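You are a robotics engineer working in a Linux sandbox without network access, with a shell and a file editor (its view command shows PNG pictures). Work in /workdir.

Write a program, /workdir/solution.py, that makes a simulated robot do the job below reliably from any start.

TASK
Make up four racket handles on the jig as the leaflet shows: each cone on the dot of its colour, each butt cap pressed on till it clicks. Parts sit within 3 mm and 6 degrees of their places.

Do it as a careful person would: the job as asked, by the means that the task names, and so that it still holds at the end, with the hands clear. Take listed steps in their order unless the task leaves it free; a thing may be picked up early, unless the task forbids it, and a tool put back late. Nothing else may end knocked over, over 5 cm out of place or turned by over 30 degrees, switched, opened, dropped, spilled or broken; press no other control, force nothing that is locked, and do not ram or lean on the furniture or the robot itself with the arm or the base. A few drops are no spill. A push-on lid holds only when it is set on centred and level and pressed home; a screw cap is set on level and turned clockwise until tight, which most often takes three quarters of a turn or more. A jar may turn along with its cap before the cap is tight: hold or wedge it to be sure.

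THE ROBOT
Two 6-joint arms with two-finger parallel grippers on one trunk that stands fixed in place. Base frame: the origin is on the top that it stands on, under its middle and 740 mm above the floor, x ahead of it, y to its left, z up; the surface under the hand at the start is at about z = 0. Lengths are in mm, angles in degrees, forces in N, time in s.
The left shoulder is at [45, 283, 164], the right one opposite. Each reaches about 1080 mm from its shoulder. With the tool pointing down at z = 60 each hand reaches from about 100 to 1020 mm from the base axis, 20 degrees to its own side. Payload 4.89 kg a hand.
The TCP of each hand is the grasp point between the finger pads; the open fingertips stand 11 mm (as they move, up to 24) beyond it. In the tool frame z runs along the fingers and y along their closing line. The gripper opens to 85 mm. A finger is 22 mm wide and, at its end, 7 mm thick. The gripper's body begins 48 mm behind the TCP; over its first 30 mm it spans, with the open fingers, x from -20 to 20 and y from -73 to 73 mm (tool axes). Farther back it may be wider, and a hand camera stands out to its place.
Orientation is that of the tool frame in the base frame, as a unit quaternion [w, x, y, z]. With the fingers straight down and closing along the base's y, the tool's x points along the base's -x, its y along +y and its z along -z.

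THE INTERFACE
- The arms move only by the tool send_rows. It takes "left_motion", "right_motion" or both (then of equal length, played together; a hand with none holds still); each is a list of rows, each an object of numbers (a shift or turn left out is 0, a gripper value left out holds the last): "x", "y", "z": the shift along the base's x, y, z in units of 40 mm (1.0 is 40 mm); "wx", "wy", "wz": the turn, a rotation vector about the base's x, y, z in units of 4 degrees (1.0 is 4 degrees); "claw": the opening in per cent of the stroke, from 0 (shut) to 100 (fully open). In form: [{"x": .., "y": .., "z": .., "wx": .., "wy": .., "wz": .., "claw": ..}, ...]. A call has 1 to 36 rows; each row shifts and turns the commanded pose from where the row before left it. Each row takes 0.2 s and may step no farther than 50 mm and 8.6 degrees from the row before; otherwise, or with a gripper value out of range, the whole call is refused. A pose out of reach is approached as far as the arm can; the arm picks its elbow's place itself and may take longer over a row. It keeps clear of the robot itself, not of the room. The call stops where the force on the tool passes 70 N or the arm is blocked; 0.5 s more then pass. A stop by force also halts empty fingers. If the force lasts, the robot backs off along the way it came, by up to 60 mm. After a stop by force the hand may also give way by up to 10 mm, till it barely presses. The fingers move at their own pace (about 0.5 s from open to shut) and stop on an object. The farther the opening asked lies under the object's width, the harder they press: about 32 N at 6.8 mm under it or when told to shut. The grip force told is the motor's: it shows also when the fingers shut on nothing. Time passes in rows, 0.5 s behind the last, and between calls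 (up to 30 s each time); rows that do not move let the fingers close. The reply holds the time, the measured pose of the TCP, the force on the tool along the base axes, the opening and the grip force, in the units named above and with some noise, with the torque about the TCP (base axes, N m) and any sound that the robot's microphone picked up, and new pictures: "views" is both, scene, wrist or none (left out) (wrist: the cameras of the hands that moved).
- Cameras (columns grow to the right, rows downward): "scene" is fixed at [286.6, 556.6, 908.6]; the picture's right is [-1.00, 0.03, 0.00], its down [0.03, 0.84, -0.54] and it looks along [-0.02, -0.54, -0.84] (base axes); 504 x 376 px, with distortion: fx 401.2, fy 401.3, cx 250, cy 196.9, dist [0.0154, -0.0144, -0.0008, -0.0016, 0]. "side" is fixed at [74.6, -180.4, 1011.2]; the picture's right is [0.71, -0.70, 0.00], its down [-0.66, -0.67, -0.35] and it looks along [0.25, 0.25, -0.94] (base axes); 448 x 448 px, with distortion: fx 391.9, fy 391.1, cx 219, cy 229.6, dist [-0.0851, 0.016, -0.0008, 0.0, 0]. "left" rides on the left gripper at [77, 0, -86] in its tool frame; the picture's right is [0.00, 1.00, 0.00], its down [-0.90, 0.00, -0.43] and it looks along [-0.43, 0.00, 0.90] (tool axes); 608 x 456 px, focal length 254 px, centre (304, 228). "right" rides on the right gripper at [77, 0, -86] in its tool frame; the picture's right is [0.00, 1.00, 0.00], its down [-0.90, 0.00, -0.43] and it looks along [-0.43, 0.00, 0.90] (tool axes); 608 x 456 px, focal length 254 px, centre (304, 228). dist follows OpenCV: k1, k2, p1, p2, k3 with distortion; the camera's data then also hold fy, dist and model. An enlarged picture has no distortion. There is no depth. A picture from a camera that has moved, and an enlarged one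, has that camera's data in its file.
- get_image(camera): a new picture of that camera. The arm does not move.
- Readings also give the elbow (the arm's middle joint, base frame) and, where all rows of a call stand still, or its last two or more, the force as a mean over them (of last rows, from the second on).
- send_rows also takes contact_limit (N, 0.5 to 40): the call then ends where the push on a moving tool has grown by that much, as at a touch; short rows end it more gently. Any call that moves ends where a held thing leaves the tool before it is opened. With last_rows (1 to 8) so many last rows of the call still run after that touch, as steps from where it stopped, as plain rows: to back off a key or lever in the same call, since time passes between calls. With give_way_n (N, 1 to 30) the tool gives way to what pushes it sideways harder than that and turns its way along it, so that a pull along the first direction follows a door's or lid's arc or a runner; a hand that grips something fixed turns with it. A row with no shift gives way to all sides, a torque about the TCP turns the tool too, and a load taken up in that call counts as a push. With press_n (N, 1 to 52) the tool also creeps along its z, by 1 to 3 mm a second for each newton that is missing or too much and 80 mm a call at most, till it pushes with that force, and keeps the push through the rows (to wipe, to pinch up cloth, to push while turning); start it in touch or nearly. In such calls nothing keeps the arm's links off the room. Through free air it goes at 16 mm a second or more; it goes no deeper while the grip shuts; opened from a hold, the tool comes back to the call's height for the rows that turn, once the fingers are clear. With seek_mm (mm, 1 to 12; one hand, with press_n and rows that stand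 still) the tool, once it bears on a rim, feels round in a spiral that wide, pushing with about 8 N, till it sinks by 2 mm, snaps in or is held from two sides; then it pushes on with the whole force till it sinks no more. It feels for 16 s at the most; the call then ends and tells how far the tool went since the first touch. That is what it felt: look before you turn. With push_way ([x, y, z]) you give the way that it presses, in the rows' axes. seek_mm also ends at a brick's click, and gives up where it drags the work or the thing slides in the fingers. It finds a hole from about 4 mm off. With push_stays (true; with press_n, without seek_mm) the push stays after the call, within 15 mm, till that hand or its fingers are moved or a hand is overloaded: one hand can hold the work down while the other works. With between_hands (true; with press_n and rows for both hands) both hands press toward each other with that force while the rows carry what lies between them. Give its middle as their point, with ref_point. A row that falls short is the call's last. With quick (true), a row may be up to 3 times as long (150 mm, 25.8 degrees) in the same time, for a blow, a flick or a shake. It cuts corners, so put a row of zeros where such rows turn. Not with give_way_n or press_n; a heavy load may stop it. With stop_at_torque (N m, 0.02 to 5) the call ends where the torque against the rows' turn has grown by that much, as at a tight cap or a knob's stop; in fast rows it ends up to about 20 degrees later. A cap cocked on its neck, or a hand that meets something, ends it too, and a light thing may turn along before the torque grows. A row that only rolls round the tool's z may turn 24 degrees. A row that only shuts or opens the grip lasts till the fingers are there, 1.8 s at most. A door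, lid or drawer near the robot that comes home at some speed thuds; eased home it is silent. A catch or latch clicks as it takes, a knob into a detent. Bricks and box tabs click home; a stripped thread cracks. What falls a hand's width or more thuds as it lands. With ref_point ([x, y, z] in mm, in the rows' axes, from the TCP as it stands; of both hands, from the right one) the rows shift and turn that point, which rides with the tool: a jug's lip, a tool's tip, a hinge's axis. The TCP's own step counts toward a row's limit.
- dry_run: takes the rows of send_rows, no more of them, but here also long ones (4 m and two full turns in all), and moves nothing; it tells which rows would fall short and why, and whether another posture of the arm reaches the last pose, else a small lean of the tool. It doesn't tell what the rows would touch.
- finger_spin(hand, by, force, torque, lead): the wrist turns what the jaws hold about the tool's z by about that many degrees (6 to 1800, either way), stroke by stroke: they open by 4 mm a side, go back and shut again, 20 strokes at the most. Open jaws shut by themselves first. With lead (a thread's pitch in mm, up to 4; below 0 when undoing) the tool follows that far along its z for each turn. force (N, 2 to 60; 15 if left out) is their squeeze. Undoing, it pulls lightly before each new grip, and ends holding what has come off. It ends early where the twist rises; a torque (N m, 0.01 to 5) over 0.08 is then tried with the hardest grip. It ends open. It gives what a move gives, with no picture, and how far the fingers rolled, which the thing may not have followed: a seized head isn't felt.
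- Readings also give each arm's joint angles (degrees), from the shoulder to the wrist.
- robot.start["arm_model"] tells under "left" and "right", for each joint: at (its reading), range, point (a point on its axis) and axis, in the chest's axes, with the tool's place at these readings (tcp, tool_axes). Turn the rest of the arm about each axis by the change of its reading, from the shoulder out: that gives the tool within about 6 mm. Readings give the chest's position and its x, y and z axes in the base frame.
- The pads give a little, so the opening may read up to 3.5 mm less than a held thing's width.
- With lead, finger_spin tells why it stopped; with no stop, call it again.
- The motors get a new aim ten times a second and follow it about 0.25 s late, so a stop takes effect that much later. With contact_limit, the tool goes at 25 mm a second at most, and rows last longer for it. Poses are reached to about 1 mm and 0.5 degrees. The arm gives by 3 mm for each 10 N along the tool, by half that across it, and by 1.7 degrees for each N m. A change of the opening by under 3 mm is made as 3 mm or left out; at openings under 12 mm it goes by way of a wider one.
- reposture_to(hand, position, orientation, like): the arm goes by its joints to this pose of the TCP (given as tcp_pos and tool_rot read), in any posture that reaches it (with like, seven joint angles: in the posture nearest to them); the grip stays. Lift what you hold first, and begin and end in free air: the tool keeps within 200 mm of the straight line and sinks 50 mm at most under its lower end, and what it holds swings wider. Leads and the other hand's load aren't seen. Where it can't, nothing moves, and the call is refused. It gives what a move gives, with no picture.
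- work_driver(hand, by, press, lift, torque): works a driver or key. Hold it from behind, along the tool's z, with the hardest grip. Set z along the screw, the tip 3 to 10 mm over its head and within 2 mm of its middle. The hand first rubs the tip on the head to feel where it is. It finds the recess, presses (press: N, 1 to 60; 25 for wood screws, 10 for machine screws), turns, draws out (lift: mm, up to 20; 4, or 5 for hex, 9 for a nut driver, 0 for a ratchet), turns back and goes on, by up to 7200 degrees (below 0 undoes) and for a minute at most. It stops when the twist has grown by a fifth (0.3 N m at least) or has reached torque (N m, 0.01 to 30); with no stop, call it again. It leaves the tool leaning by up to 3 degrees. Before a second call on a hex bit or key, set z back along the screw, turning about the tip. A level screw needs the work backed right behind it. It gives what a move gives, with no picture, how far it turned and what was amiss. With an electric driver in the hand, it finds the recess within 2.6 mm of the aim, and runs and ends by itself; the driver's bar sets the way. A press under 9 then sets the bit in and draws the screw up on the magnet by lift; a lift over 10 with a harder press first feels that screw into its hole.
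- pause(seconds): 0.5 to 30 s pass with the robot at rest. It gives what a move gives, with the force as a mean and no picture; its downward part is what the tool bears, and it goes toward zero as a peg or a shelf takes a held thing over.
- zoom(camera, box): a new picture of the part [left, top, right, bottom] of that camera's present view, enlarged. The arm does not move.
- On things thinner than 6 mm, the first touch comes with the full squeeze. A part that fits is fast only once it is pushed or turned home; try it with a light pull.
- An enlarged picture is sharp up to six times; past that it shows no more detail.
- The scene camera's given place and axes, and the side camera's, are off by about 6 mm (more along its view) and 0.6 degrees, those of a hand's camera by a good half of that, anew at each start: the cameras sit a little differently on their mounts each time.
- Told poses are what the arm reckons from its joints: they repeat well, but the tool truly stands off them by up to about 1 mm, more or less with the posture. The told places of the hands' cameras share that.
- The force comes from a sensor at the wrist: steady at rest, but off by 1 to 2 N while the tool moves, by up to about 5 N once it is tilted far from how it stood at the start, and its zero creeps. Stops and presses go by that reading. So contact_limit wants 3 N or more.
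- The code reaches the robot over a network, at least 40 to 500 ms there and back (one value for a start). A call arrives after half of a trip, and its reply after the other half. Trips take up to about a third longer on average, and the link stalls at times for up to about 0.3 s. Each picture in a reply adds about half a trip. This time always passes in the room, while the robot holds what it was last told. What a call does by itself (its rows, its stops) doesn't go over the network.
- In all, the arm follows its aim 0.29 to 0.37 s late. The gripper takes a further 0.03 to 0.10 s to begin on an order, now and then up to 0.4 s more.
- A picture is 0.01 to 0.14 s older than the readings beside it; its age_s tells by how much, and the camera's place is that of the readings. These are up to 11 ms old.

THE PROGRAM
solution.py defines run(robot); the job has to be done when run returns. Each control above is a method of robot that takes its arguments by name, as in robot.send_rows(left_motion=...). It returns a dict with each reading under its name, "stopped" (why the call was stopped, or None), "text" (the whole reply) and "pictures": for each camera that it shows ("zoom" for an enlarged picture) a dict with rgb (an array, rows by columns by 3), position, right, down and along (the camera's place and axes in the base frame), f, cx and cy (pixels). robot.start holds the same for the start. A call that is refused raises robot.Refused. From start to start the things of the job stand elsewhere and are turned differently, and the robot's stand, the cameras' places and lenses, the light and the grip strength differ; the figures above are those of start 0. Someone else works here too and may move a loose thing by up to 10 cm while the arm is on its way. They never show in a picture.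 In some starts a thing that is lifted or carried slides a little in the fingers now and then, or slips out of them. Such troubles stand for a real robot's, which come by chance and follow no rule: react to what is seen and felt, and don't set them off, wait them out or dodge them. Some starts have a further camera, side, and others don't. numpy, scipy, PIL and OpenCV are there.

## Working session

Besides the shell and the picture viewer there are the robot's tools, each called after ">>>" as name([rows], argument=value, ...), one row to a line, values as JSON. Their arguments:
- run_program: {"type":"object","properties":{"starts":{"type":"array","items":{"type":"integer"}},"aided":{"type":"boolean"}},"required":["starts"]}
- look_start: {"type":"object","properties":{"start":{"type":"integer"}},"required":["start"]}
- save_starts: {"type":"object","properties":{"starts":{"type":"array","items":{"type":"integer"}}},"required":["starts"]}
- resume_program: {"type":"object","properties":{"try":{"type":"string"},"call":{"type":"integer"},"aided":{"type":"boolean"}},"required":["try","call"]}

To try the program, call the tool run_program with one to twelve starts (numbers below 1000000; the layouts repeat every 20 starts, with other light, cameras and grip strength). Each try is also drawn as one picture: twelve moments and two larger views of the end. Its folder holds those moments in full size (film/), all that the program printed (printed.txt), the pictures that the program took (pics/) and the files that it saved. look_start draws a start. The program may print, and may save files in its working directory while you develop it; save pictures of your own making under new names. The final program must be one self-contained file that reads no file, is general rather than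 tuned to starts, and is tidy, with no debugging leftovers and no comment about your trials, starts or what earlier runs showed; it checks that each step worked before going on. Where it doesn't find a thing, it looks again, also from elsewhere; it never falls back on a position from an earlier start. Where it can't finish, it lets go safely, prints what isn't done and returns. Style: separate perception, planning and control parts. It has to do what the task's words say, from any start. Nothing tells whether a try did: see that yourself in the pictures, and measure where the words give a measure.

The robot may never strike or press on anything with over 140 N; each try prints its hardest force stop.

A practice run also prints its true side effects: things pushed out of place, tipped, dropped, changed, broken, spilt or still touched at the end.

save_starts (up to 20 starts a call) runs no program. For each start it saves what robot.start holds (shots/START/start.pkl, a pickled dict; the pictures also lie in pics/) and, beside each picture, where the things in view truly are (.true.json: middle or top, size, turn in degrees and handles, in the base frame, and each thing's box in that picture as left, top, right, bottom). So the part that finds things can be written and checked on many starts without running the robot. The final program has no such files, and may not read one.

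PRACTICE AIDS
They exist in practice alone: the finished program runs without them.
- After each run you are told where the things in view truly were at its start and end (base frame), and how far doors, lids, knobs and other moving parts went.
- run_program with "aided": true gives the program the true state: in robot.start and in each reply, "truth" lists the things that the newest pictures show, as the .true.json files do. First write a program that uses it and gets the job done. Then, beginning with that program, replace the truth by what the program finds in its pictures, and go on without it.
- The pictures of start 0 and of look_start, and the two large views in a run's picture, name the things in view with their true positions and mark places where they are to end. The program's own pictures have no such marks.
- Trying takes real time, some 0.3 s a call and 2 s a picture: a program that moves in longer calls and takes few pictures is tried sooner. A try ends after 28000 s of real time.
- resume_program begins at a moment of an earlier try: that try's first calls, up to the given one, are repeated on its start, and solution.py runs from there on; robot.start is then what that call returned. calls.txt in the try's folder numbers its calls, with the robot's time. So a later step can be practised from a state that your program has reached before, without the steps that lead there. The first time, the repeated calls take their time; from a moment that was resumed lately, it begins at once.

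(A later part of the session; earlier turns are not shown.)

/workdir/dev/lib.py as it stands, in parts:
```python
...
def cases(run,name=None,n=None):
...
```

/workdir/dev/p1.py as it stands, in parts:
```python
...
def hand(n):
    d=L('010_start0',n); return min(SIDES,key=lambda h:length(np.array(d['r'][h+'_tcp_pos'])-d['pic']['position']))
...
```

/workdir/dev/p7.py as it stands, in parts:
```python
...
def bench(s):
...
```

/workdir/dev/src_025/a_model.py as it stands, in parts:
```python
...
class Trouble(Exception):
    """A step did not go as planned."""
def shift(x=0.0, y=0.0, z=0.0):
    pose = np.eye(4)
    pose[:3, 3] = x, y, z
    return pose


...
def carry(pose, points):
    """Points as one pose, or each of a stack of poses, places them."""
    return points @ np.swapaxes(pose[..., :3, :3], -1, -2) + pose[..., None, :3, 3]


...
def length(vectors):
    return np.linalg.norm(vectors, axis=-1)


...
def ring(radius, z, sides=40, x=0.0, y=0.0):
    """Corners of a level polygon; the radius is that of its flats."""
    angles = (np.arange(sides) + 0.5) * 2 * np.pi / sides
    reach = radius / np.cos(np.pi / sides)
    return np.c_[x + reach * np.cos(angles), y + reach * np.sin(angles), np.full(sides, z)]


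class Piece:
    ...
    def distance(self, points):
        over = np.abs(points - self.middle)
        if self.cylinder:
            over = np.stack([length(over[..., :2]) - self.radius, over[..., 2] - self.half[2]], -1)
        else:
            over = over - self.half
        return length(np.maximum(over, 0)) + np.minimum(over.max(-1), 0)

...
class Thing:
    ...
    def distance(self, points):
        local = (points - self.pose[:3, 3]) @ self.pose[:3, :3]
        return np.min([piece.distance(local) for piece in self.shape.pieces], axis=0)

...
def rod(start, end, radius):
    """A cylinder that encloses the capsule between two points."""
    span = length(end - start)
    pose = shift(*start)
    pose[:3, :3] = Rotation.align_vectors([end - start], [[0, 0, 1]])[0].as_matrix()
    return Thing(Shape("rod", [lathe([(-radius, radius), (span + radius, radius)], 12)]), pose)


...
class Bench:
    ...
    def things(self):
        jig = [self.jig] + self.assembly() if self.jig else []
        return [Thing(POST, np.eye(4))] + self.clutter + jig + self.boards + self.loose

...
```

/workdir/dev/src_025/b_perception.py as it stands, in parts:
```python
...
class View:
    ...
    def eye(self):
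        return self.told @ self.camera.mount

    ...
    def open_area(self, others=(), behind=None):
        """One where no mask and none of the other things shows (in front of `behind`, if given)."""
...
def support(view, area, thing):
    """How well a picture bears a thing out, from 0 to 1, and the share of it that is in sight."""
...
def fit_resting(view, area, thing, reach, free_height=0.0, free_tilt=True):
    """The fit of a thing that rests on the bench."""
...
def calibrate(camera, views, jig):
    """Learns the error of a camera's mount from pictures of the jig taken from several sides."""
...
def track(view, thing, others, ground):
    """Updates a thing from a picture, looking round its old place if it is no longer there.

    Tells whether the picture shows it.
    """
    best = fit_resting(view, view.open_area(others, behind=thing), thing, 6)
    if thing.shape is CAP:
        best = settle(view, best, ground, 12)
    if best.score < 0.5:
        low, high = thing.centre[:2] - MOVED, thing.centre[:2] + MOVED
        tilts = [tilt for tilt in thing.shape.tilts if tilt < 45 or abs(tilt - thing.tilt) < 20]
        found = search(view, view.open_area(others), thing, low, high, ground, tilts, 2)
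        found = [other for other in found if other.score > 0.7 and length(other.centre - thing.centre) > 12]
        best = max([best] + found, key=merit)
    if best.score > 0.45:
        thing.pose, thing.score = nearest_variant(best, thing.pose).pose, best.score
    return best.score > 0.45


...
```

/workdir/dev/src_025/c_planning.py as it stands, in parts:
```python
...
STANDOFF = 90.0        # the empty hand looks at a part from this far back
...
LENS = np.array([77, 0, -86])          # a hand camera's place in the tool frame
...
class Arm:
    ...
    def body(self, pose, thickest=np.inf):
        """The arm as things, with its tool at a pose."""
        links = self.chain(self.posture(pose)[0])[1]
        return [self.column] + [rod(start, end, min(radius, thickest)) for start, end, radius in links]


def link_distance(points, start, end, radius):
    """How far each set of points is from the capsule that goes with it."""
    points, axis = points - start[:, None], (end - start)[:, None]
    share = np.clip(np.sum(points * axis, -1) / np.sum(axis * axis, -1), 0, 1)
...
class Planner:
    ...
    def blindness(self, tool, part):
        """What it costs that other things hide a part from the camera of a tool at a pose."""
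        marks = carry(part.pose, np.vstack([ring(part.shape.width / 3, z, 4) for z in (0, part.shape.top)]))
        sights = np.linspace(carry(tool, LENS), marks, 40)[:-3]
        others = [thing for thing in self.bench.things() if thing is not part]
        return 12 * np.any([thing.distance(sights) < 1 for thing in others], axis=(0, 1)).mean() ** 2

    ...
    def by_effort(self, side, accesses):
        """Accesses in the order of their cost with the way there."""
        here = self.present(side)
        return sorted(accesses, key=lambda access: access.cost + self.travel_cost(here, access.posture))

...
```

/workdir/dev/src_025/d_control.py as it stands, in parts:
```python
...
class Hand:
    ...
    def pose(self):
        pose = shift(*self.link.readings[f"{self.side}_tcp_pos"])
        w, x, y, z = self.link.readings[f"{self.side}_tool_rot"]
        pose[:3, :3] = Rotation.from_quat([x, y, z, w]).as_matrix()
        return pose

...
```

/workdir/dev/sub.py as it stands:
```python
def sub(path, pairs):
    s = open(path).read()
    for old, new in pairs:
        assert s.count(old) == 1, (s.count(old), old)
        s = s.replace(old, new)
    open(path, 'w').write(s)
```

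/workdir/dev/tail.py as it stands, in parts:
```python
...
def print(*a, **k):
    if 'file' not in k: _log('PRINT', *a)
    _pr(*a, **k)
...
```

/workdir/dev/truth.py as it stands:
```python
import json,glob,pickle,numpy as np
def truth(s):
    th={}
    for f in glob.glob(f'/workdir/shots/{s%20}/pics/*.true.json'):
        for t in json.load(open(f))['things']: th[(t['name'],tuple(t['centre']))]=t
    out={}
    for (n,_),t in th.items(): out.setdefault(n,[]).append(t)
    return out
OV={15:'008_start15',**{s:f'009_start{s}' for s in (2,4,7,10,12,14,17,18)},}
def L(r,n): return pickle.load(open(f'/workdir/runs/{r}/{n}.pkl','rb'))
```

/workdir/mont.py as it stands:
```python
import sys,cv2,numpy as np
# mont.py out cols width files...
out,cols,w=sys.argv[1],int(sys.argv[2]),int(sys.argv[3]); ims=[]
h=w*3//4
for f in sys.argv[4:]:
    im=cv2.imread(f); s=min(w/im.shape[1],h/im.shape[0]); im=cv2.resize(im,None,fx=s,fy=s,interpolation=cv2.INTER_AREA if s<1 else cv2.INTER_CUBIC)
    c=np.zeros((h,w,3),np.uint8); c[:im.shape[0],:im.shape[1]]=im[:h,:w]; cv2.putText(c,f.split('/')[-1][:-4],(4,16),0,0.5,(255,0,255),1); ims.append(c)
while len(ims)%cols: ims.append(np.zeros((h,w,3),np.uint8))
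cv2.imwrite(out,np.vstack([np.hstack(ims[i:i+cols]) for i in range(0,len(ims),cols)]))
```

```bash
cd /workdir && ls runs/025_start87 runs/025_start87/pics | tail -90; tail -110 runs/025_start87/calls.txt | cut -c1-170
```

```text
375_zoom.json
375_zoom.png
379_left.json
379_left.png
380_zoom.json
380_zoom.png
391_left.json
391_left.png
392_zoom.json
392_zoom.png
402_left.json
402_left.png
403_zoom.json
403_zoom.png
410_left.json
410_left.png
411_zoom.json
411_zoom.png
416_left.json
416_left.png
417_zoom.json
417_zoom.png
428_left.json
428_left.png
429_zoom.json
429_zoom.png
445_right.json
445_right.png
446_zoom.json
446_zoom.png
447_zoom.json
447_zoom.png
448_zoom.json
448_zoom.png
449_left.json
449_left.png
450_zoom.json
450_zoom.png
451_zoom.json
451_zoom.png
452_zoom.json
452_zoom.png
455_right.json
455_right.png
457_zoom.json
457_zoom.png
460_right.json
460_right.png
461_zoom.json
461_zoom.png
462_zoom.json
462_zoom.png
463_zoom.json
463_zoom.png
464_left.json
464_left.png
465_zoom.json
465_zoom.png
466_zoom.json
466_zoom.png
467_zoom.json
467_zoom.png
470_right.json
470_right.png
475_left.json
475_left.png
481_right.json
481_right.png
482_zoom.json
482_zoom.png
485_right.json
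485_right.png
486_zoom.json
486_zoom.png
487_zoom.json
487_zoom.png
488_zoom.json
488_zoom.png
489_left.json
489_left.png
490_zoom.json
490_zoom.png
491_zoom.json
491_zoom.png
492_zoom.json
492_zoom.png
501_right.json
501_right.png
502_zoom.json
502_zoom.png
347 710.0 s get_image
348 710.5 s zoom
349 711.4 s dry_run
350 713.1 s send_rows
351 714.7 s send_rows
352 719.4 s send_rows
353 721.2 s send_rows
354 725.6 s send_rows
355 726.2 s dry_run
356 730.0 s send_rows
357 730.3 s get_image
358 730.8 s zoom
359 732.9 s send_rows
360 736.9 s send_rows
361 738.3 s send_rows
362 741.0 s send_rows
363 742.6 s send_rows
364 747.3 s send_rows
365 747.7 s get_image
366 748.3 s zoom
367 749.3 s dry_run
368 751.3 s send_rows
369 752.9 s send_rows
370 753.5 s get_image
371 754.0 s zoom
372 754.7 s dry_run
373 756.7 s send_rows
374 760.1 s send_rows
375 762.2 s send_rows
376 763.6 s send_rows
377 765.2 s send_rows
378 767.2 s send_rows
379 769.8 s dry_run
380 771.7 s send_rows
381 778.6 s send_rows
382 779.0 s get_image
383 779.6 s zoom
384 782.1 s dry_run
385 783.7 s send_rows
386 785.4 s send_rows
387 787.0 s send_rows
388 792.0 s send_rows
389 793.7 s send_rows
390 795.5 s send_rows
391 796.5 s dry_run
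392 798.3 s send_rows
393 800.0 s dry_run
394 801.7 s send_rows
395 804.9 s send_rows
396 809.8 s send_rows
397 811.6 s send_rows
398 812.0 s get_image
399 812.4 s zoom
400 812.9 s zoom
401 813.4 s zoom
402 813.9 s get_image
403 814.4 s zoom
404 814.9 s zoom
405 815.4 s zoom
406 831.2 s dry_run
407 835.5 s send_rows
408 835.8 s get_image
409 836.2 s zoom
410 836.9 s dry_run
411 841.2 s send_rows
412 841.5 s get_image
413 842.0 s zoom
414 842.4 s zoom
415 842.9 s zoom
416 843.4 s get_image
417 843.8 s zoom
418 844.3 s zoom
419 844.7 s zoom
420 858.6 s dry_run
421 861.8 s send_rows
422 862.1 s get_image
423 862.8 s dry_run
424 866.0 s send_rows
425 866.5 s dry_run
426 869.7 s send_rows
427 870.1 s get_image
428 870.7 s dry_run
429 874.0 s send_rows
430 891.3 s dry_run
431 895.5 s send_rows
432 895.8 s get_image
433 896.3 s zoom
434 896.9 s dry_run
435 901.1 s send_rows
436 901.4 s get_image
437 901.9 s zoom
438 902.4 s zoom
439 902.9 s zoom
440 903.4 s get_image
441 903.9 s zoom
442 904.3 s zoom
443 904.8 s zoom
444 917.5 s dry_run
445 917.9 s dry_run
446 918.3 s dry_run
447 918.7 s dry_run
448 919.1 s dry_run
449 919.6 s dry_run
450 924.0 s send_rows
451 926.4 s send_rows
452 926.8 s get_image
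453 927.2 s zoom
454 928.1 s dry_run
455 932.5 s send_rows
456 935.1 s send_rows
```

View /workdir/runs/025_start87/film.png

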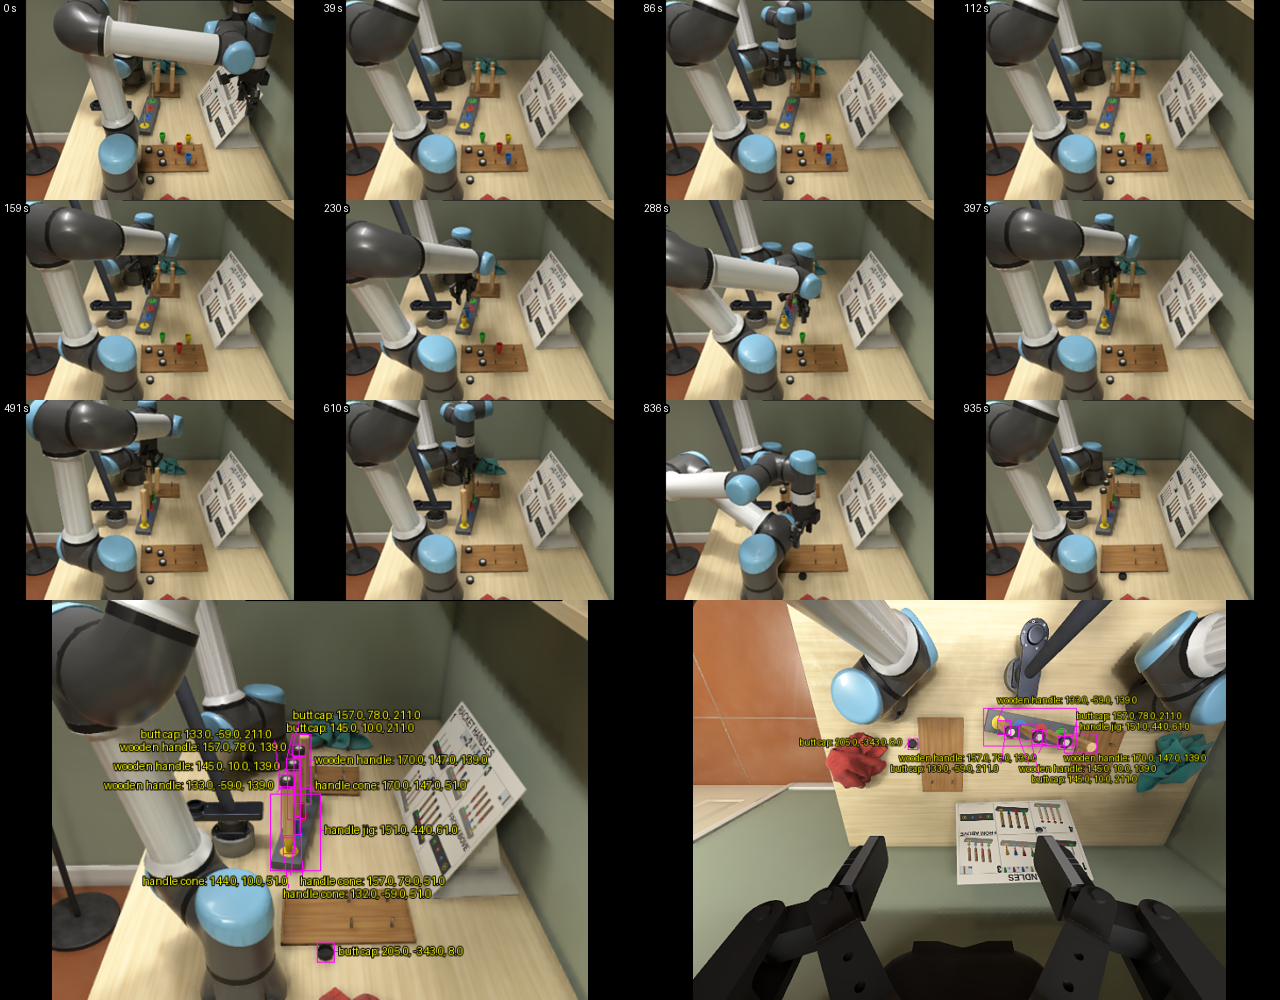

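```bash
cd /workdir && P=runs/025_start87/pics; python mont.py v/a.png 3 600 $P/455_right.png $P/481_right.png $P/501_right.png $P/457_zoom.png $P/482_zoom.png $P/502_zoom.png $P/446_zoom.png $P/447_zoom.png $P/450_zoom.png; cat $P/457_zoom.json; ls dev; sed -n 1,60p dev/reg.py
```

```text
{"position": [135.6, -304.6, 282.2], "right": [0.5008, 0.8656, 0.0018], "down": [0.7805, -0.4524, 0.4316], "along": [0.3743, -0.2147, -0.9021], "f": 1486.7, "cx": 304.0, "cy": 479.4, "age_s": 0.032}base.py
cal0_left.npy
cal0_right.npy
d72.py
d72b.py
drop.py
eo.py
final_025.py
geo1.py
geo2.py
geo3.py
geo4.py
geo5.py
ins.py
ins2.py
j1.py
kin.py
lg.sh
lib.py
lint.py
mc.py
p1.py
p2.py
p3.py
p4.py
p5.py
p6.py
p7.py
probe_tail.py
q1.py
q2.py
q3.py
q4.py
q5.py
q6.py
q7.py
r1.py
r10.py
r11.py
r2.py
r3.py
r4.py
r5.py
r6.py
r7.py
r8.py
r9.py
reg.py
src_017
src_018
src_021
src_023
src_024
src_025
stat1.py
sub.py
tail.py
truth.py
from lib import *
from multiprocessing import Pool
NM={'cone':'handle cone','handle':'wooden handle','butt cap':'butt cap','jig':'handle jig'}
def err(th,truth):
    c=[k for k in truth if k['name']==NM.get(th.shape.name,th.shape.name)]
    if not c: return None,None
    w=np.array([1,1,th.shape in PARTS]); k=min(c,key=lambda k:length((th.centre-k['centre'])*w)); return length((th.centre-k['centre'])*w),k
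def one(run):
    out=[];S={}
    for name,n,a,truth in cases(run):
        if name not in KINDS: continue
        try:
            if name=='track':
                view,th,others,g=a; e0,_=err(th,truth)
                b=Bench(); b.boards=BO.get(run,[]); g=flat if g[1]=='flat' else b.ground
                ok=track(view,th,others,g)
                if not ok:
                    if e0 is not None and e0<5: out.append(f'{n} track MISS {th.label}')
                    continue
                res=[th]
            elif name=='examine':
                BO[run]=a[2].boards; examine(*a); res=[a[1]]
            elif name=='find_held':
                r=find_held(*a); res=[replace(r,pose=a[2]@r.pose)]
            elif name=='find_seated': res=[find_seated(*a)]
            elif name=='survey':
                ok=survey(*a); BO[run]=a[1].boards; res=[a[1].jig]+a[1].boards+a[1].loose
                if not ok or len(a[1].boards)<2: out.append(f'{n} survey INCOMPLETE {len(a[1].loose)} {len(a[1].boards)}')
        except Trouble as e: out.append(f'{n} {name} TROUBLE {e}'); continue
        for th in res:
            e,k=err(th,truth)
            if e is None: continue
            S.setdefault((name,th.shape.name),[]).append((e,th.score))
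            if e>{'survey':9,'track':6}.get(name,3) or th.score<.55: out.append(f"{n} {name} {th.label} e{e:.1f} s{th.score:.2f} t{th.tilt:.0f}/{k['tilt']}")
    return run,out,S
BO={}
KINDS=sys.argv[2].split(',') if len(sys.argv)>2 else ('track','examine','find_held','find_seated','survey')
if __name__=='__main__':
    cv2.setNumThreads(1)
    runs=sorted(f.split('/')[-2] for f in glob.glob(f'runs/{sys.argv[1]}*/cases.pkl') if '016_start27' not in f); A={}
    for run,out,S in Pool(2).imap(one,runs):
        print(run,'; '.join(out)); sys.stdout.flush()
        for k,v in S.items(): A.setdefault(k,[]).extend(v)
    for k in sorted(A):
        v=np.array(A[k]); print(k,len(v),'err',np.percentile(v[:,0],(50,95,100)).round(1),'score',np.percentile(v[:,1],(0,5,50)))
```

View /workdir/v/a.png

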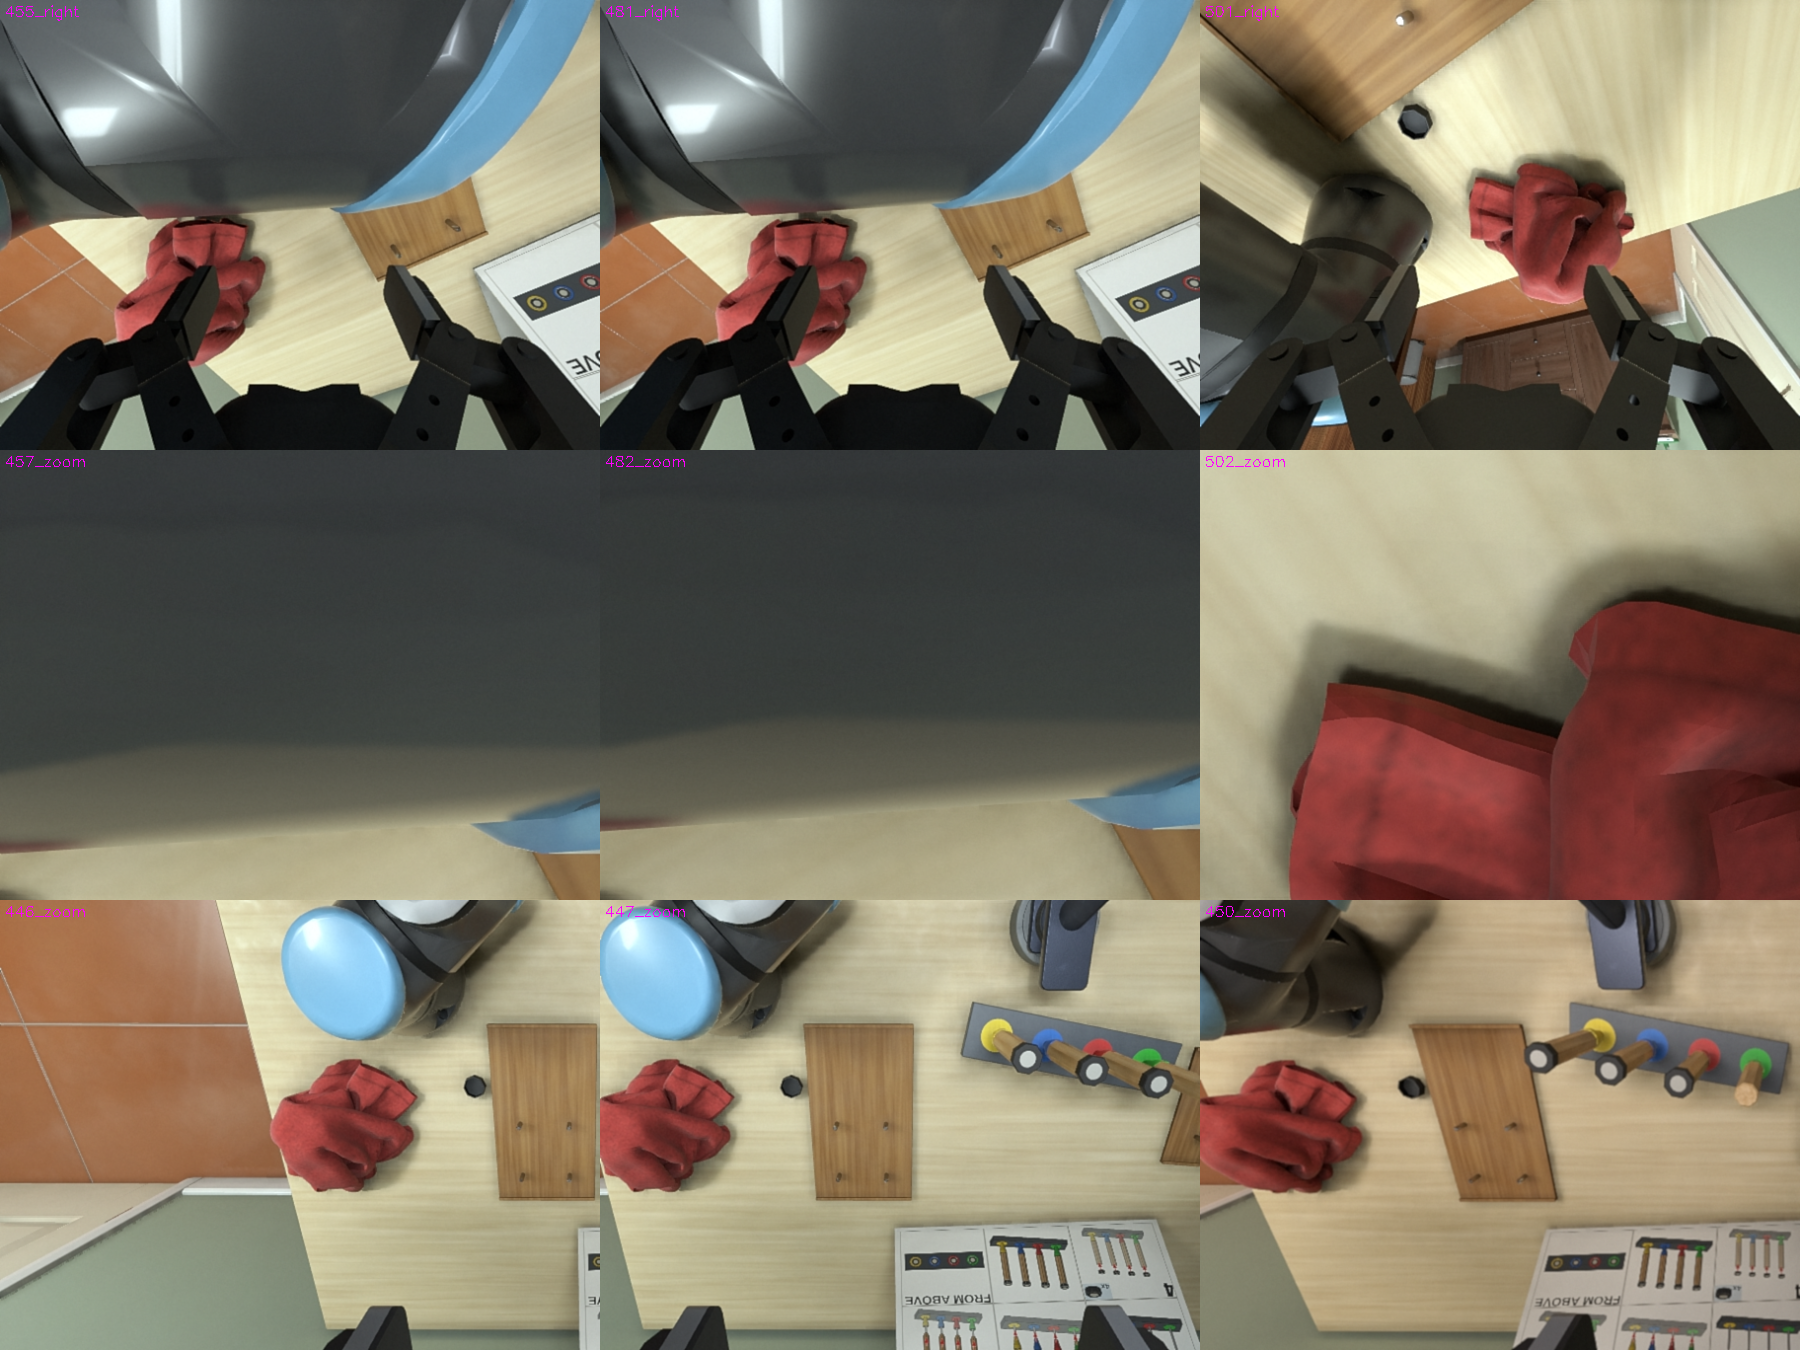

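```bash
cd /workdir && cat dev/drop.py; echo ------; cat dev/p7.py; echo ------; cat dev/lib.py; echo -----; cat dev/d72.py; grep -n "mirages\|blindness\|\.body(\|parked" src/*.py
```

```text
# ---- practice only: lets parts fall, to try the recovery ----
_N = Counter(); _rng = None
_put_on = Job.put_on
def _drop_put_on(self, station):
    global _rng
    hand = self.hand; shape = hand.load.shape
    _rng = _rng or np.random.default_rng(int(abs(self.bench.jig.centre[0]) * 1000))
    _N[shape] += 1
    if _N[shape] in {CONE: (1, 4), HANDLE: (2, 5), CAP: (1, 3, 6)}[shape]:
        a = self.hand.pose; share = _rng.uniform(0, .6)
        for _ in range(20):
            p = a[:3, 3] + share * (self.bench.jig.centre - a[:3, 3]) * (1, 1, 0) + _rng.uniform(-40, 40, 3) * (1, 1, 0) + (0, 0, _rng.uniform(0, 50))
            goal = shift(*p) @ turn(*_rng.uniform(-25, 25, 2), 0) @ shift(*-a[:3, 3]) @ a
            if self.planner.arms[hand.side].posture(goal)[1] and self.planner.gaps(hand.side, self.planner.arms[hand.side].posture(goal[None])[0], 60, hand.load).min() > 10 and self.travel(hand.side, goal): break
        _log('DROP', hand.load.label, hand.held.centre)
        hand.send([{'claw': 60}, STILL, STILL])
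    return _put_on(self, station)
Job.put_on = _drop_put_on
------
from lib import *
st=pickle.load(open('shots/15/start.pkl','rb'))
arms={h:Arm(st['arm_model'][h],np.array(st['chest position'])) for h in SIDES}
def bench(s):
    t=truth(s); b=Bench()
    if 'cone board' in t: d=np.round((np.array(t['cone board'][0]['centre'][:2])-(250,-245))/50)*50
    else: d=np.array(t['red t-shirt'][0]['centre'][:2])-(267,-544)
    b.low=np.array([-60,-654+d[1]]); b.high=np.array([640,704])+d
    lf=t['handle leaflet'][0]['centre']
    b.clutter=[Thing(LEAFLET,shift(lf[0]-96,lf[1])@turn(y=-LEAFLET_SLOPE))]
    for c,a,(x,y) in (((269,-550),36,(52,90)),((270,578),90,(64,70))): b.clutter.append(Thing(Shape('heap',[block((-x,x),(-y,y),(0,90))]),shift(*(d+c))@turn(z=a)))
    j=t['handle jig'][0]; b.jig=Thing(JIG,shift(*j['centre'][:2])@turn(z=j['yaw'])); b.dots=list(COLOURS)
    hs=np.array([k['centre'][:2] for k in t['wooden handle']]); e=hs[2]-hs[0]
    b.boards=[Thing(TRAY,shift(*(d+(250,-245)))),Thing(RACK,shift(*hs.mean(0))@turn(z=np.degrees(np.arctan2(e[1],e[0]))))]
    for name,shape in (('handle cone',CONE),('wooden handle',HANDLE),('butt cap',CAP)):
        for i,k in enumerate(t[name]):
            b.loose.append(Thing(shape,shift(*k['centre'])@turn(z=k['yaw'])@turn(y=k['tilt'])@shift(*-shape.middle),COLOURS[i] if shape is CONE else None))
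    return b
def order(b):
    return sorted(range(4),key=lambda k:-min(length(b.seat(CAP,k).centre-a.shoulder) for a in arms.values()))
def sim(b):
    poses={}
    pl=Planner(b,arms,lambda s:poses[s]); poses.update(pl.parks); act=None
    def go(side,goal,op,load=None):
        nonlocal act
        t0=time.time()
        if act not in (None,side):
            r=pl.route(act,pl.parks[act],40); poses[act]=pl.parks[act]
            if r is None: print('   NO PARK ROUTE')
        r=pl.route(side,goal,op,load); act=side; poses[side]=goal
        return 'NOROUTE' if r is None else f'{len(r)}/{time.time()-t0:.0f}s'
    for side in SIDES:
        out=[]
        for distance,roll in ((380, 0), (190, -135), (190, -45), (190, 45), (190, 135)):
            places=pl.viewpoints(side,b.jig.centre,distance); places.sort(key=lambda place: place.cost + abs(np.degrees(place.posture[5]) - roll) / 25)
            out.append(go(side,places[0].tool,85) if places else 'none')
        if any(o[0] in 'nN' for o in out): print('  cal',side,out)
    for shape in PARTS:
        out=[]
        for k in order(b):
            seat=b.seat(shape,k); parts=[p for p in b.loose if p.label==seat.label]; tg=pl.seating(seat); t0=time.time()
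            plan=None; fails=Counter()
            for p in pl.plans(parts,tg,{s:1.5*(act not in (None,s)) for s in SIDES}):
                if fails[p.side,p.part]<3:
                    if pl.route(p.side,p.pick.tool@shift(z=-STANDOFF),p.grasp.opening) is not None: plan=p; break
                    fails[p.side,p.part]+=1
            if fails: out.append(f'FAILS {sum(fails.values())} {time.time()-t0:.0f}s')
            if plan is None: out.append(f'NO PLAN t{[round(p.tilt) for p in parts]}'); b.loose.remove(parts[0]); b.seated.add((shape,k)); continue
            g=plan.grasp; r1=go(plan.side,plan.pick.tool@shift(z=-STANDOFF),g.opening)
            poses[plan.side]=shift(z=pl.lift(plan.part))@plan.pick.tool; b.loose.remove(plan.part)
            a=pl.by_effort(plan.side,pl.accesses(plan.side,tg,g.held,g.opening))[0]
            r2=go(plan.side,shift(z=tg.rise)@a.tool@shift(z=-tg.back),round(shape.width),replace(plan.part,pose=g.held))
            poses[plan.side]=a.tool@shift(z=-STANDOFF); b.seated.add((shape,k)); x=''
            if shape is CAP: x=''.join(s[0] for s in SIDES if pl.presses(s,seat)) or 'NOPRESS'
            out.append(f'{plan.side[0]} c{plan.cost:.0f} l{lean(-plan.pick.tool[:3,2]):.0f}/{lean(-a.tool[:3,2]):.0f} {r1} {r2} {x}')
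        print('  ',shape.name[:4],' | '.join(out))
    go('left' if act=='right' else 'right',pl.parks['left' if act=='right' else 'right'],85)
if __name__=='__main__':
    for s in [int(a) for a in sys.argv[1:]]:
        print('==',s); sim(bench(s)); sys.stdout.flush()
------
import sys,glob,pickle,time
sys.path.insert(0,'/workdir/dev')
from truth import *
exec(compile(''.join(open(f).read() for f in sorted(glob.glob('/workdir/src/*.py'))),'/workdir/src_all.py','exec'))
open('/workdir/src_all.py','w').write(''.join(open(f).read() for f in sorted(glob.glob('/workdir/src/*.py'))))
np.set_printoptions(precision=2,suppress=True,linewidth=170)
def toolpose(r,h):
    q=r[h+'_tool_rot']; T=shift(*r[h+'_tcp_pos']); T[:3,:3]=Rotation.from_quat([q[1],q[2],q[3],q[0]]).as_matrix(); return T
def draw(rgb,view,things,area=None,k=1):
    im=cv2.resize(np.ascontiguousarray(rgb[...,::-1]),None,fx=k,fy=k,interpolation=cv2.INTER_CUBIC)
    if area is not None:
        m=cv2.resize(area,None,fx=k,fy=k)<.5; im[m]=im[m]*.6+(70,0,40)
    for t in things:
        pl=inverse(view.eye)@t.pose; p,n=outline(view,t.shape,pl,70)
        for u in view.pixels(carry(pl,p))*k-.5:
            if np.abs(u).max()<1e4: cv2.circle(im,tuple((u*16).round().astype(int)),12,(255,0,255),-1,cv2.LINE_AA,4)
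        u=view.project(t.centre)*k
        if np.abs(u).max()<1e4: cv2.putText(im,f'{t.score:.2f}',tuple(u.astype(int)),0,.4,(255,255,0),1)
    return im
_recs={}
def rec(run):
    if run not in _recs:
        out=[]
        with open(glob.glob(f'/workdir/runs/{run}*/rec.pkl')[0],'rb') as f:
            while True:
                try: out.append(pickle.load(f))
                except EOFError: break
        _recs.clear(); _recs[run]=out
    return _recs[run]
def P(run,n):
    p=dict(next(iter(rec(run)[n][2]['pictures'].values()))); p['rgb']=cv2.imdecode(p['rgb'],1); return p
_SH={s.name:s for s in (CONE,HANDLE,CAP,JIG,DOTS,TRAY,RACK,LEAFLET,POST)}
def cases(run,name=None,n=None):
    with open(glob.glob(f'/workdir/runs/{run}*/cases.pkl')[0],'rb') as f:
        while True:
            try: c=pickle.load(f)
            except EOFError: return
            if name in (None,c[0]) and n in (None,c[1]):
                ids={}
                def un(x):
                    if isinstance(x,list): return [un(y) for y in x]
                    if not isinstance(x,tuple) or not isinstance(x[0],str): return x
                    if x[0]=='View':
                        cam=ids.setdefault(x[4].tobytes(),Camera()); cam.mount,cam.balance=x[3],x[4]; m=un(x[5])
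                        p=P(run,x[1]); v=View(p,cam,m,x[2] and View(P(run,x[2]),cam,m)); v.rgb=p['rgb']; v.n=x[1]; return v
                    if x[0]=='Thing':
                        if x[5] not in ids: ids[x[5]]=Thing(Shape(x[1],[Piece(*p) for p in x[6]]) if x[6] else _SH[x[1]],x[2],x[3],x[4])
                        return ids[x[5]]
                    if x[0]=='Bench':
                        b=Bench(); vars(b).update({k:un(v) for k,v in x[1].items()}); b.seated={(_SH[s],k) for s,k in x[2]}; return b
                    return x
                yield c[0],c[1],un(c[2]),c[3]
-----
from p7 import *
import lib
def state(run,n):
    for name,k,a,truth in lib.cases(run,'examine',n): pass
    view,part,b=a; lib.examine(*a)
    poses={}; pl=lib.Planner(b,arms,lambda s:poses[s]); poses.update(pl.parks)
    return b,pl,part
if __name__=='__main__':
  for n in (454,479):
    b,pl,part=state('023_start72',n); print(part.centre,part.tilt,list(pl.rest_spots(CAP)))
    tg=pl.seating(b.seat(CAP,3))
    for rest in pl.stopovers(part,tg):
        p=next(pl.plans([part],rest,dict.fromkeys(SIDES,0)),None)
        print('  rest',round(float(lean(rest.poses[0][:3,2]))),rest.poses[0][:3,3],len(rest.poses),p and (p.side,round(p.cost,1),p.grasp.cost,lean(-p.pick.tool[:3,2]).round()))
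        if p: break
src/a_model.py:255:        self.mirages = []             # parts that a close look did not bear out
src/b_perception.py:387:def choose(views, areas, found, most, mirages):
src/b_perception.py:395:        if any(other.label == thing.label and length(other.centre - thing.centre) < 15 for other in mirages):
src/b_perception.py:423:            chosen = choose(views, areas, [replace(thing) for thing in found], most, bench.mirages)
src/b_perception.py:603:        bench.mirages.append(part)
src/c_planning.py:192:        self.parked = {side: arms[side].body(pose) + [Thing(gripper(85), pose)]
src/c_planning.py:206:        """For each posture the room between the arm and each obstacle; the other arm is parked.
src/c_planning.py:230:        others = [thing for name in SIDES if name != side for thing in self.parked[name]]
src/c_planning.py:258:    def blindness(self, tool, part):
src/c_planning.py:304:                         + self.blindness(pick.tool @ shift(z=-STANDOFF), part))
src/c_planning.py:378:        return self.by_effort(side, [replace(place, cost=place.cost + 3 * self.blindness(place.tool, part))
src/d_control.py:158:            masks += self.arms[name].body(hand.pose, 66)[:5] + [Thing(gripper(hand.width), hand.pose)]
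```

```bash
cd /workdir && python - <<'E'
import sys; sys.path.insert(0,'dev')
from sub import sub
sub('src/a_model.py',[
("""        self.mirages = []             # parts that a close look did not bear out
""","""        self.mirages = []             # parts that a close look did not bear out
        self.vain_looks = []          # the camera's places at such looks
""")])
sub('src/b_perception.py',[
("""    if best.score < 0.5:
        bench.mirages.append(part)
        raise Trouble(f"the {part.label} is not where it was")
""","""    if best.score < 0.5:
        bench.vain_looks.append(view.eye[:3, 3])
        if support(view, area, part)[1] < 0.6:
            raise Trouble(f"the {part.label} is hidden from the camera")
        bench.mirages.append(part)
        raise Trouble(f"the {part.label} is not where it was")
""")])
sub('src/c_planning.py',[
("""        return [self.column] + [rod(start, end, min(radius, thickest)) for start, end, radius in links]
""","""        return [self.column] + [rod(start, end, min(radius, thickest)) for start, end, radius in links]

    def screens(self, pose):
        \"\"\"What of the arm can come between a camera and the bench.\"\"\"
        return self.body(pose, 66)[:5]
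"""),
("""    def blindness(self, tool, part):
        \"\"\"What it costs that other things hide a part from the camera of a tool at a pose.\"\"\"
        marks = carry(part.pose, np.vstack([ring(part.shape.width / 3, z, 4) for z in (0, part.shape.top)]))
        sights = np.linspace(carry(tool, LENS), marks, 40)[:-3]
        others = [thing for thing in self.bench.things() if thing is not part]
        return 12 * np.any([thing.distance(sights) < 1 for thing in others], axis=(0, 1)).mean() ** 2
""","""    def blindness(self, side, tool, part):
        \"\"\"What it costs that things or arms hide a part from the camera of a tool at a pose.\"\"\"
        lens = carry(tool, LENS)[0]
        marks = carry(part.pose, np.vstack([ring(part.shape.width / 3, z, 4) for z in (0, part.shape.top)]))
        sights = np.linspace(lens, marks, 40)[:-3]
        others = [thing for thing in self.bench.things() if thing is not part]
        for name, arm in self.arms.items():
            others += arm.screens(tool if name == side else self.parks[name])
        hidden = np.any([thing.distance(sights) < 1 for thing in others], axis=(0, 1)).mean()
        return 12 * hidden ** 2 + 30 * hidden ** 6 + 6 * sum(length(lens - eye) < 40 for eye in self.bench.vain_looks)
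"""),
("self.blindness(pick.tool @ shift(z=-STANDOFF), part))","self.blindness(side, pick.tool @ shift(z=-STANDOFF), part))"),
("""        return self.by_effort(side, [replace(place, cost=place.cost + 3 * self.blindness(place.tool, part))
                                     for place in places])
""","""        for place in places:
            place.cost += 3 * self.blindness(side, place.tool, part)
        return self.by_effort(side, places)
"""),
])
sub('src/d_control.py',[("self.arms[name].body(hand.pose, 66)[:5]","self.arms[name].screens(hand.pose)")])
E
cat > dev/cal_stats.py <<'E'
from lib import *
runs=sorted(f.split('/')[-2] for f in glob.glob(f'runs/{sys.argv[1]}*/cases.pkl'))
for run in runs:
    out=[]
    for name,n,a,truth in cases(run,'calibrate'):
        views,jig=a[1],a[2]; cam=views[0].camera; cam.mount=np.eye(4)
        try: calibrate(cam,views,jig)
        except Trouble: out.append('FAIL')
        s=[]
        for v in views:
            ar=v.open_area(); j=fit_resting(v,ar,jig,6); s.append('%.2f/%.2f'%support(v,ar,j))
        out.append(' '.join(s))
    print(run,' | '.join(out)); sys.stdout.flush()
E
export OMP_NUM_THREADS=1; time python dev/cal_stats.py '02[23]'
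```

```text
022_start50 0.99/1.00 0.96/1.00 0.97/1.00 0.95/1.00 0.97/1.00 | 0.99/1.00 0.97/1.00 0.94/1.00 0.97/1.00 0.96/1.00
022_start52 0.98/1.00 0.97/1.00 0.95/1.00 0.96/1.00 0.95/1.00 | 1.00/1.00 0.96/1.00 0.98/1.00 0.96/1.00 0.98/1.00
022_start53 0.97/1.00 0.96/1.00 0.94/1.00 0.94/1.00 0.95/1.00 | 0.99/1.00 0.95/1.00 0.97/1.00 0.96/1.00 0.96/1.00
022_start54 1.00/1.00 0.98/1.00 0.98/1.00 0.97/1.00 0.96/1.00 | 1.00/1.00 0.98/1.00 0.95/1.00 0.96/1.00 0.95/1.00
022_start55 0.98/1.00 0.96/1.00 0.95/1.00 0.97/1.00 0.95/1.00 | 0.99/1.00 0.95/1.00 0.95/1.00 0.94/1.00 0.97/1.00
022_start56 0.95/1.00 0.97/1.00 0.96/1.00 0.96/1.00 0.95/1.00 | 0.99/1.00 0.97/1.00 0.96/1.00 0.98/1.00 0.97/1.00
022_start57 0.98/1.00 0.97/1.00 0.98/1.00 0.95/1.00 0.98/1.00 | 0.99/1.00 0.96/1.00 0.95/1.00 0.97/1.00 0.95/1.00
022_start58 0.99/1.00 0.96/1.00 0.97/1.00 0.95/1.00 0.98/1.00 | 0.99/1.00 0.98/1.00 0.95/1.00 0.98/1.00 0.95/1.00
022_start59 0.99/1.00 0.96/1.00 0.97/1.00 0.95/1.00 0.98/1.00 | 0.99/1.00 0.98/1.00 0.96/1.00 0.98/1.00 0.97/1.00
022_start60 1.00/1.00 0.96/1.00 0.98/1.00 0.96/1.00 0.99/1.00 | 0.99/1.00 0.97/1.00 0.96/1.00 0.98/1.00 0.97/1.00
023_start61 0.97/1.00 0.98/1.00 0.97/1.00 0.95/1.00 0.97/1.00 | 0.99/1.00 0.92/1.00 0.94/1.00 0.98/1.00 0.95/1.00
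023_start62 0.97/1.00 0.96/1.00 0.94/1.00 0.95/1.00 0.95/1.00 | 0.98/0.97 0.94/1.00 0.96/1.00 0.96/0.97 0.96/1.00
023_start63 0.98/1.00 0.97/1.00 0.97/1.00 0.95/1.00 0.96/1.00 | 0.99/1.00 0.96/1.00 0.95/1.00 0.95/1.00 0.95/1.00
023_start64 0.98/1.00 0.95/1.00 0.97/1.00 0.95/1.00 0.97/1.00 | 0.99/1.00 0.98/1.00 0.95/1.00 0.98/1.00 0.97/1.00
023_start65 0.99/1.00 0.98/1.00 0.93/1.00 0.97/1.00 0.95/1.00 | 0.99/1.00 0.95/1.00 0.96/1.00 0.95/1.00 0.97/1.00
023_start66 0.99/1.00 0.97/1.00 0.96/1.00 0.97/1.00 0.97/1.00 | 0.99/1.00 0.96/1.00 0.95/1.00 0.96/1.00 0.98/1.00
023_start67 1.00/1.00 0.97/1.00 0.98/1.00 0.95/1.00 0.97/1.00 | 0.99/1.00 0.97/1.00 0.94/1.00 0.97/1.00 0.97/1.00
023_start68 0.98/1.00 0.97/1.00 0.97/1.00 0.96/1.00 0.97/1.00 | 1.00/1.00 0.96/1.00 0.94/1.00 0.97/1.00 0.96/1.00
023_start69 0.99/1.00 0.98/1.00 0.95/1.00 0.96/1.00 0.96/1.00 | 0.98/1.00 0.96/1.00 0.97/1.00 0.97/1.00 0.98/1.00
023_start70 1.00/1.00 0.96/1.00 0.98/1.00 0.95/1.00 0.97/1.00 | 0.99/1.00 0.96/1.00 0.95/1.00 0.96/1.00 0.96/1.00
023_start71 0.98/1.00 0.97/1.00 0.96/1.00 0.95/1.00 0.95/1.00 | 0.99/1.00 0.95/1.00 0.97/1.00 0.97/1.00 0.98/1.00
023_start72 0.98/1.00 0.97/1.00 0.94/1.00 0.94/1.00 0.95/1.00 | 0.99/1.00 0.95/1.00 0.97/1.00 0.95/1.00 0.98/1.00
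real	0m23.505s
user	0m22.262s
sys	0m1.118s
```

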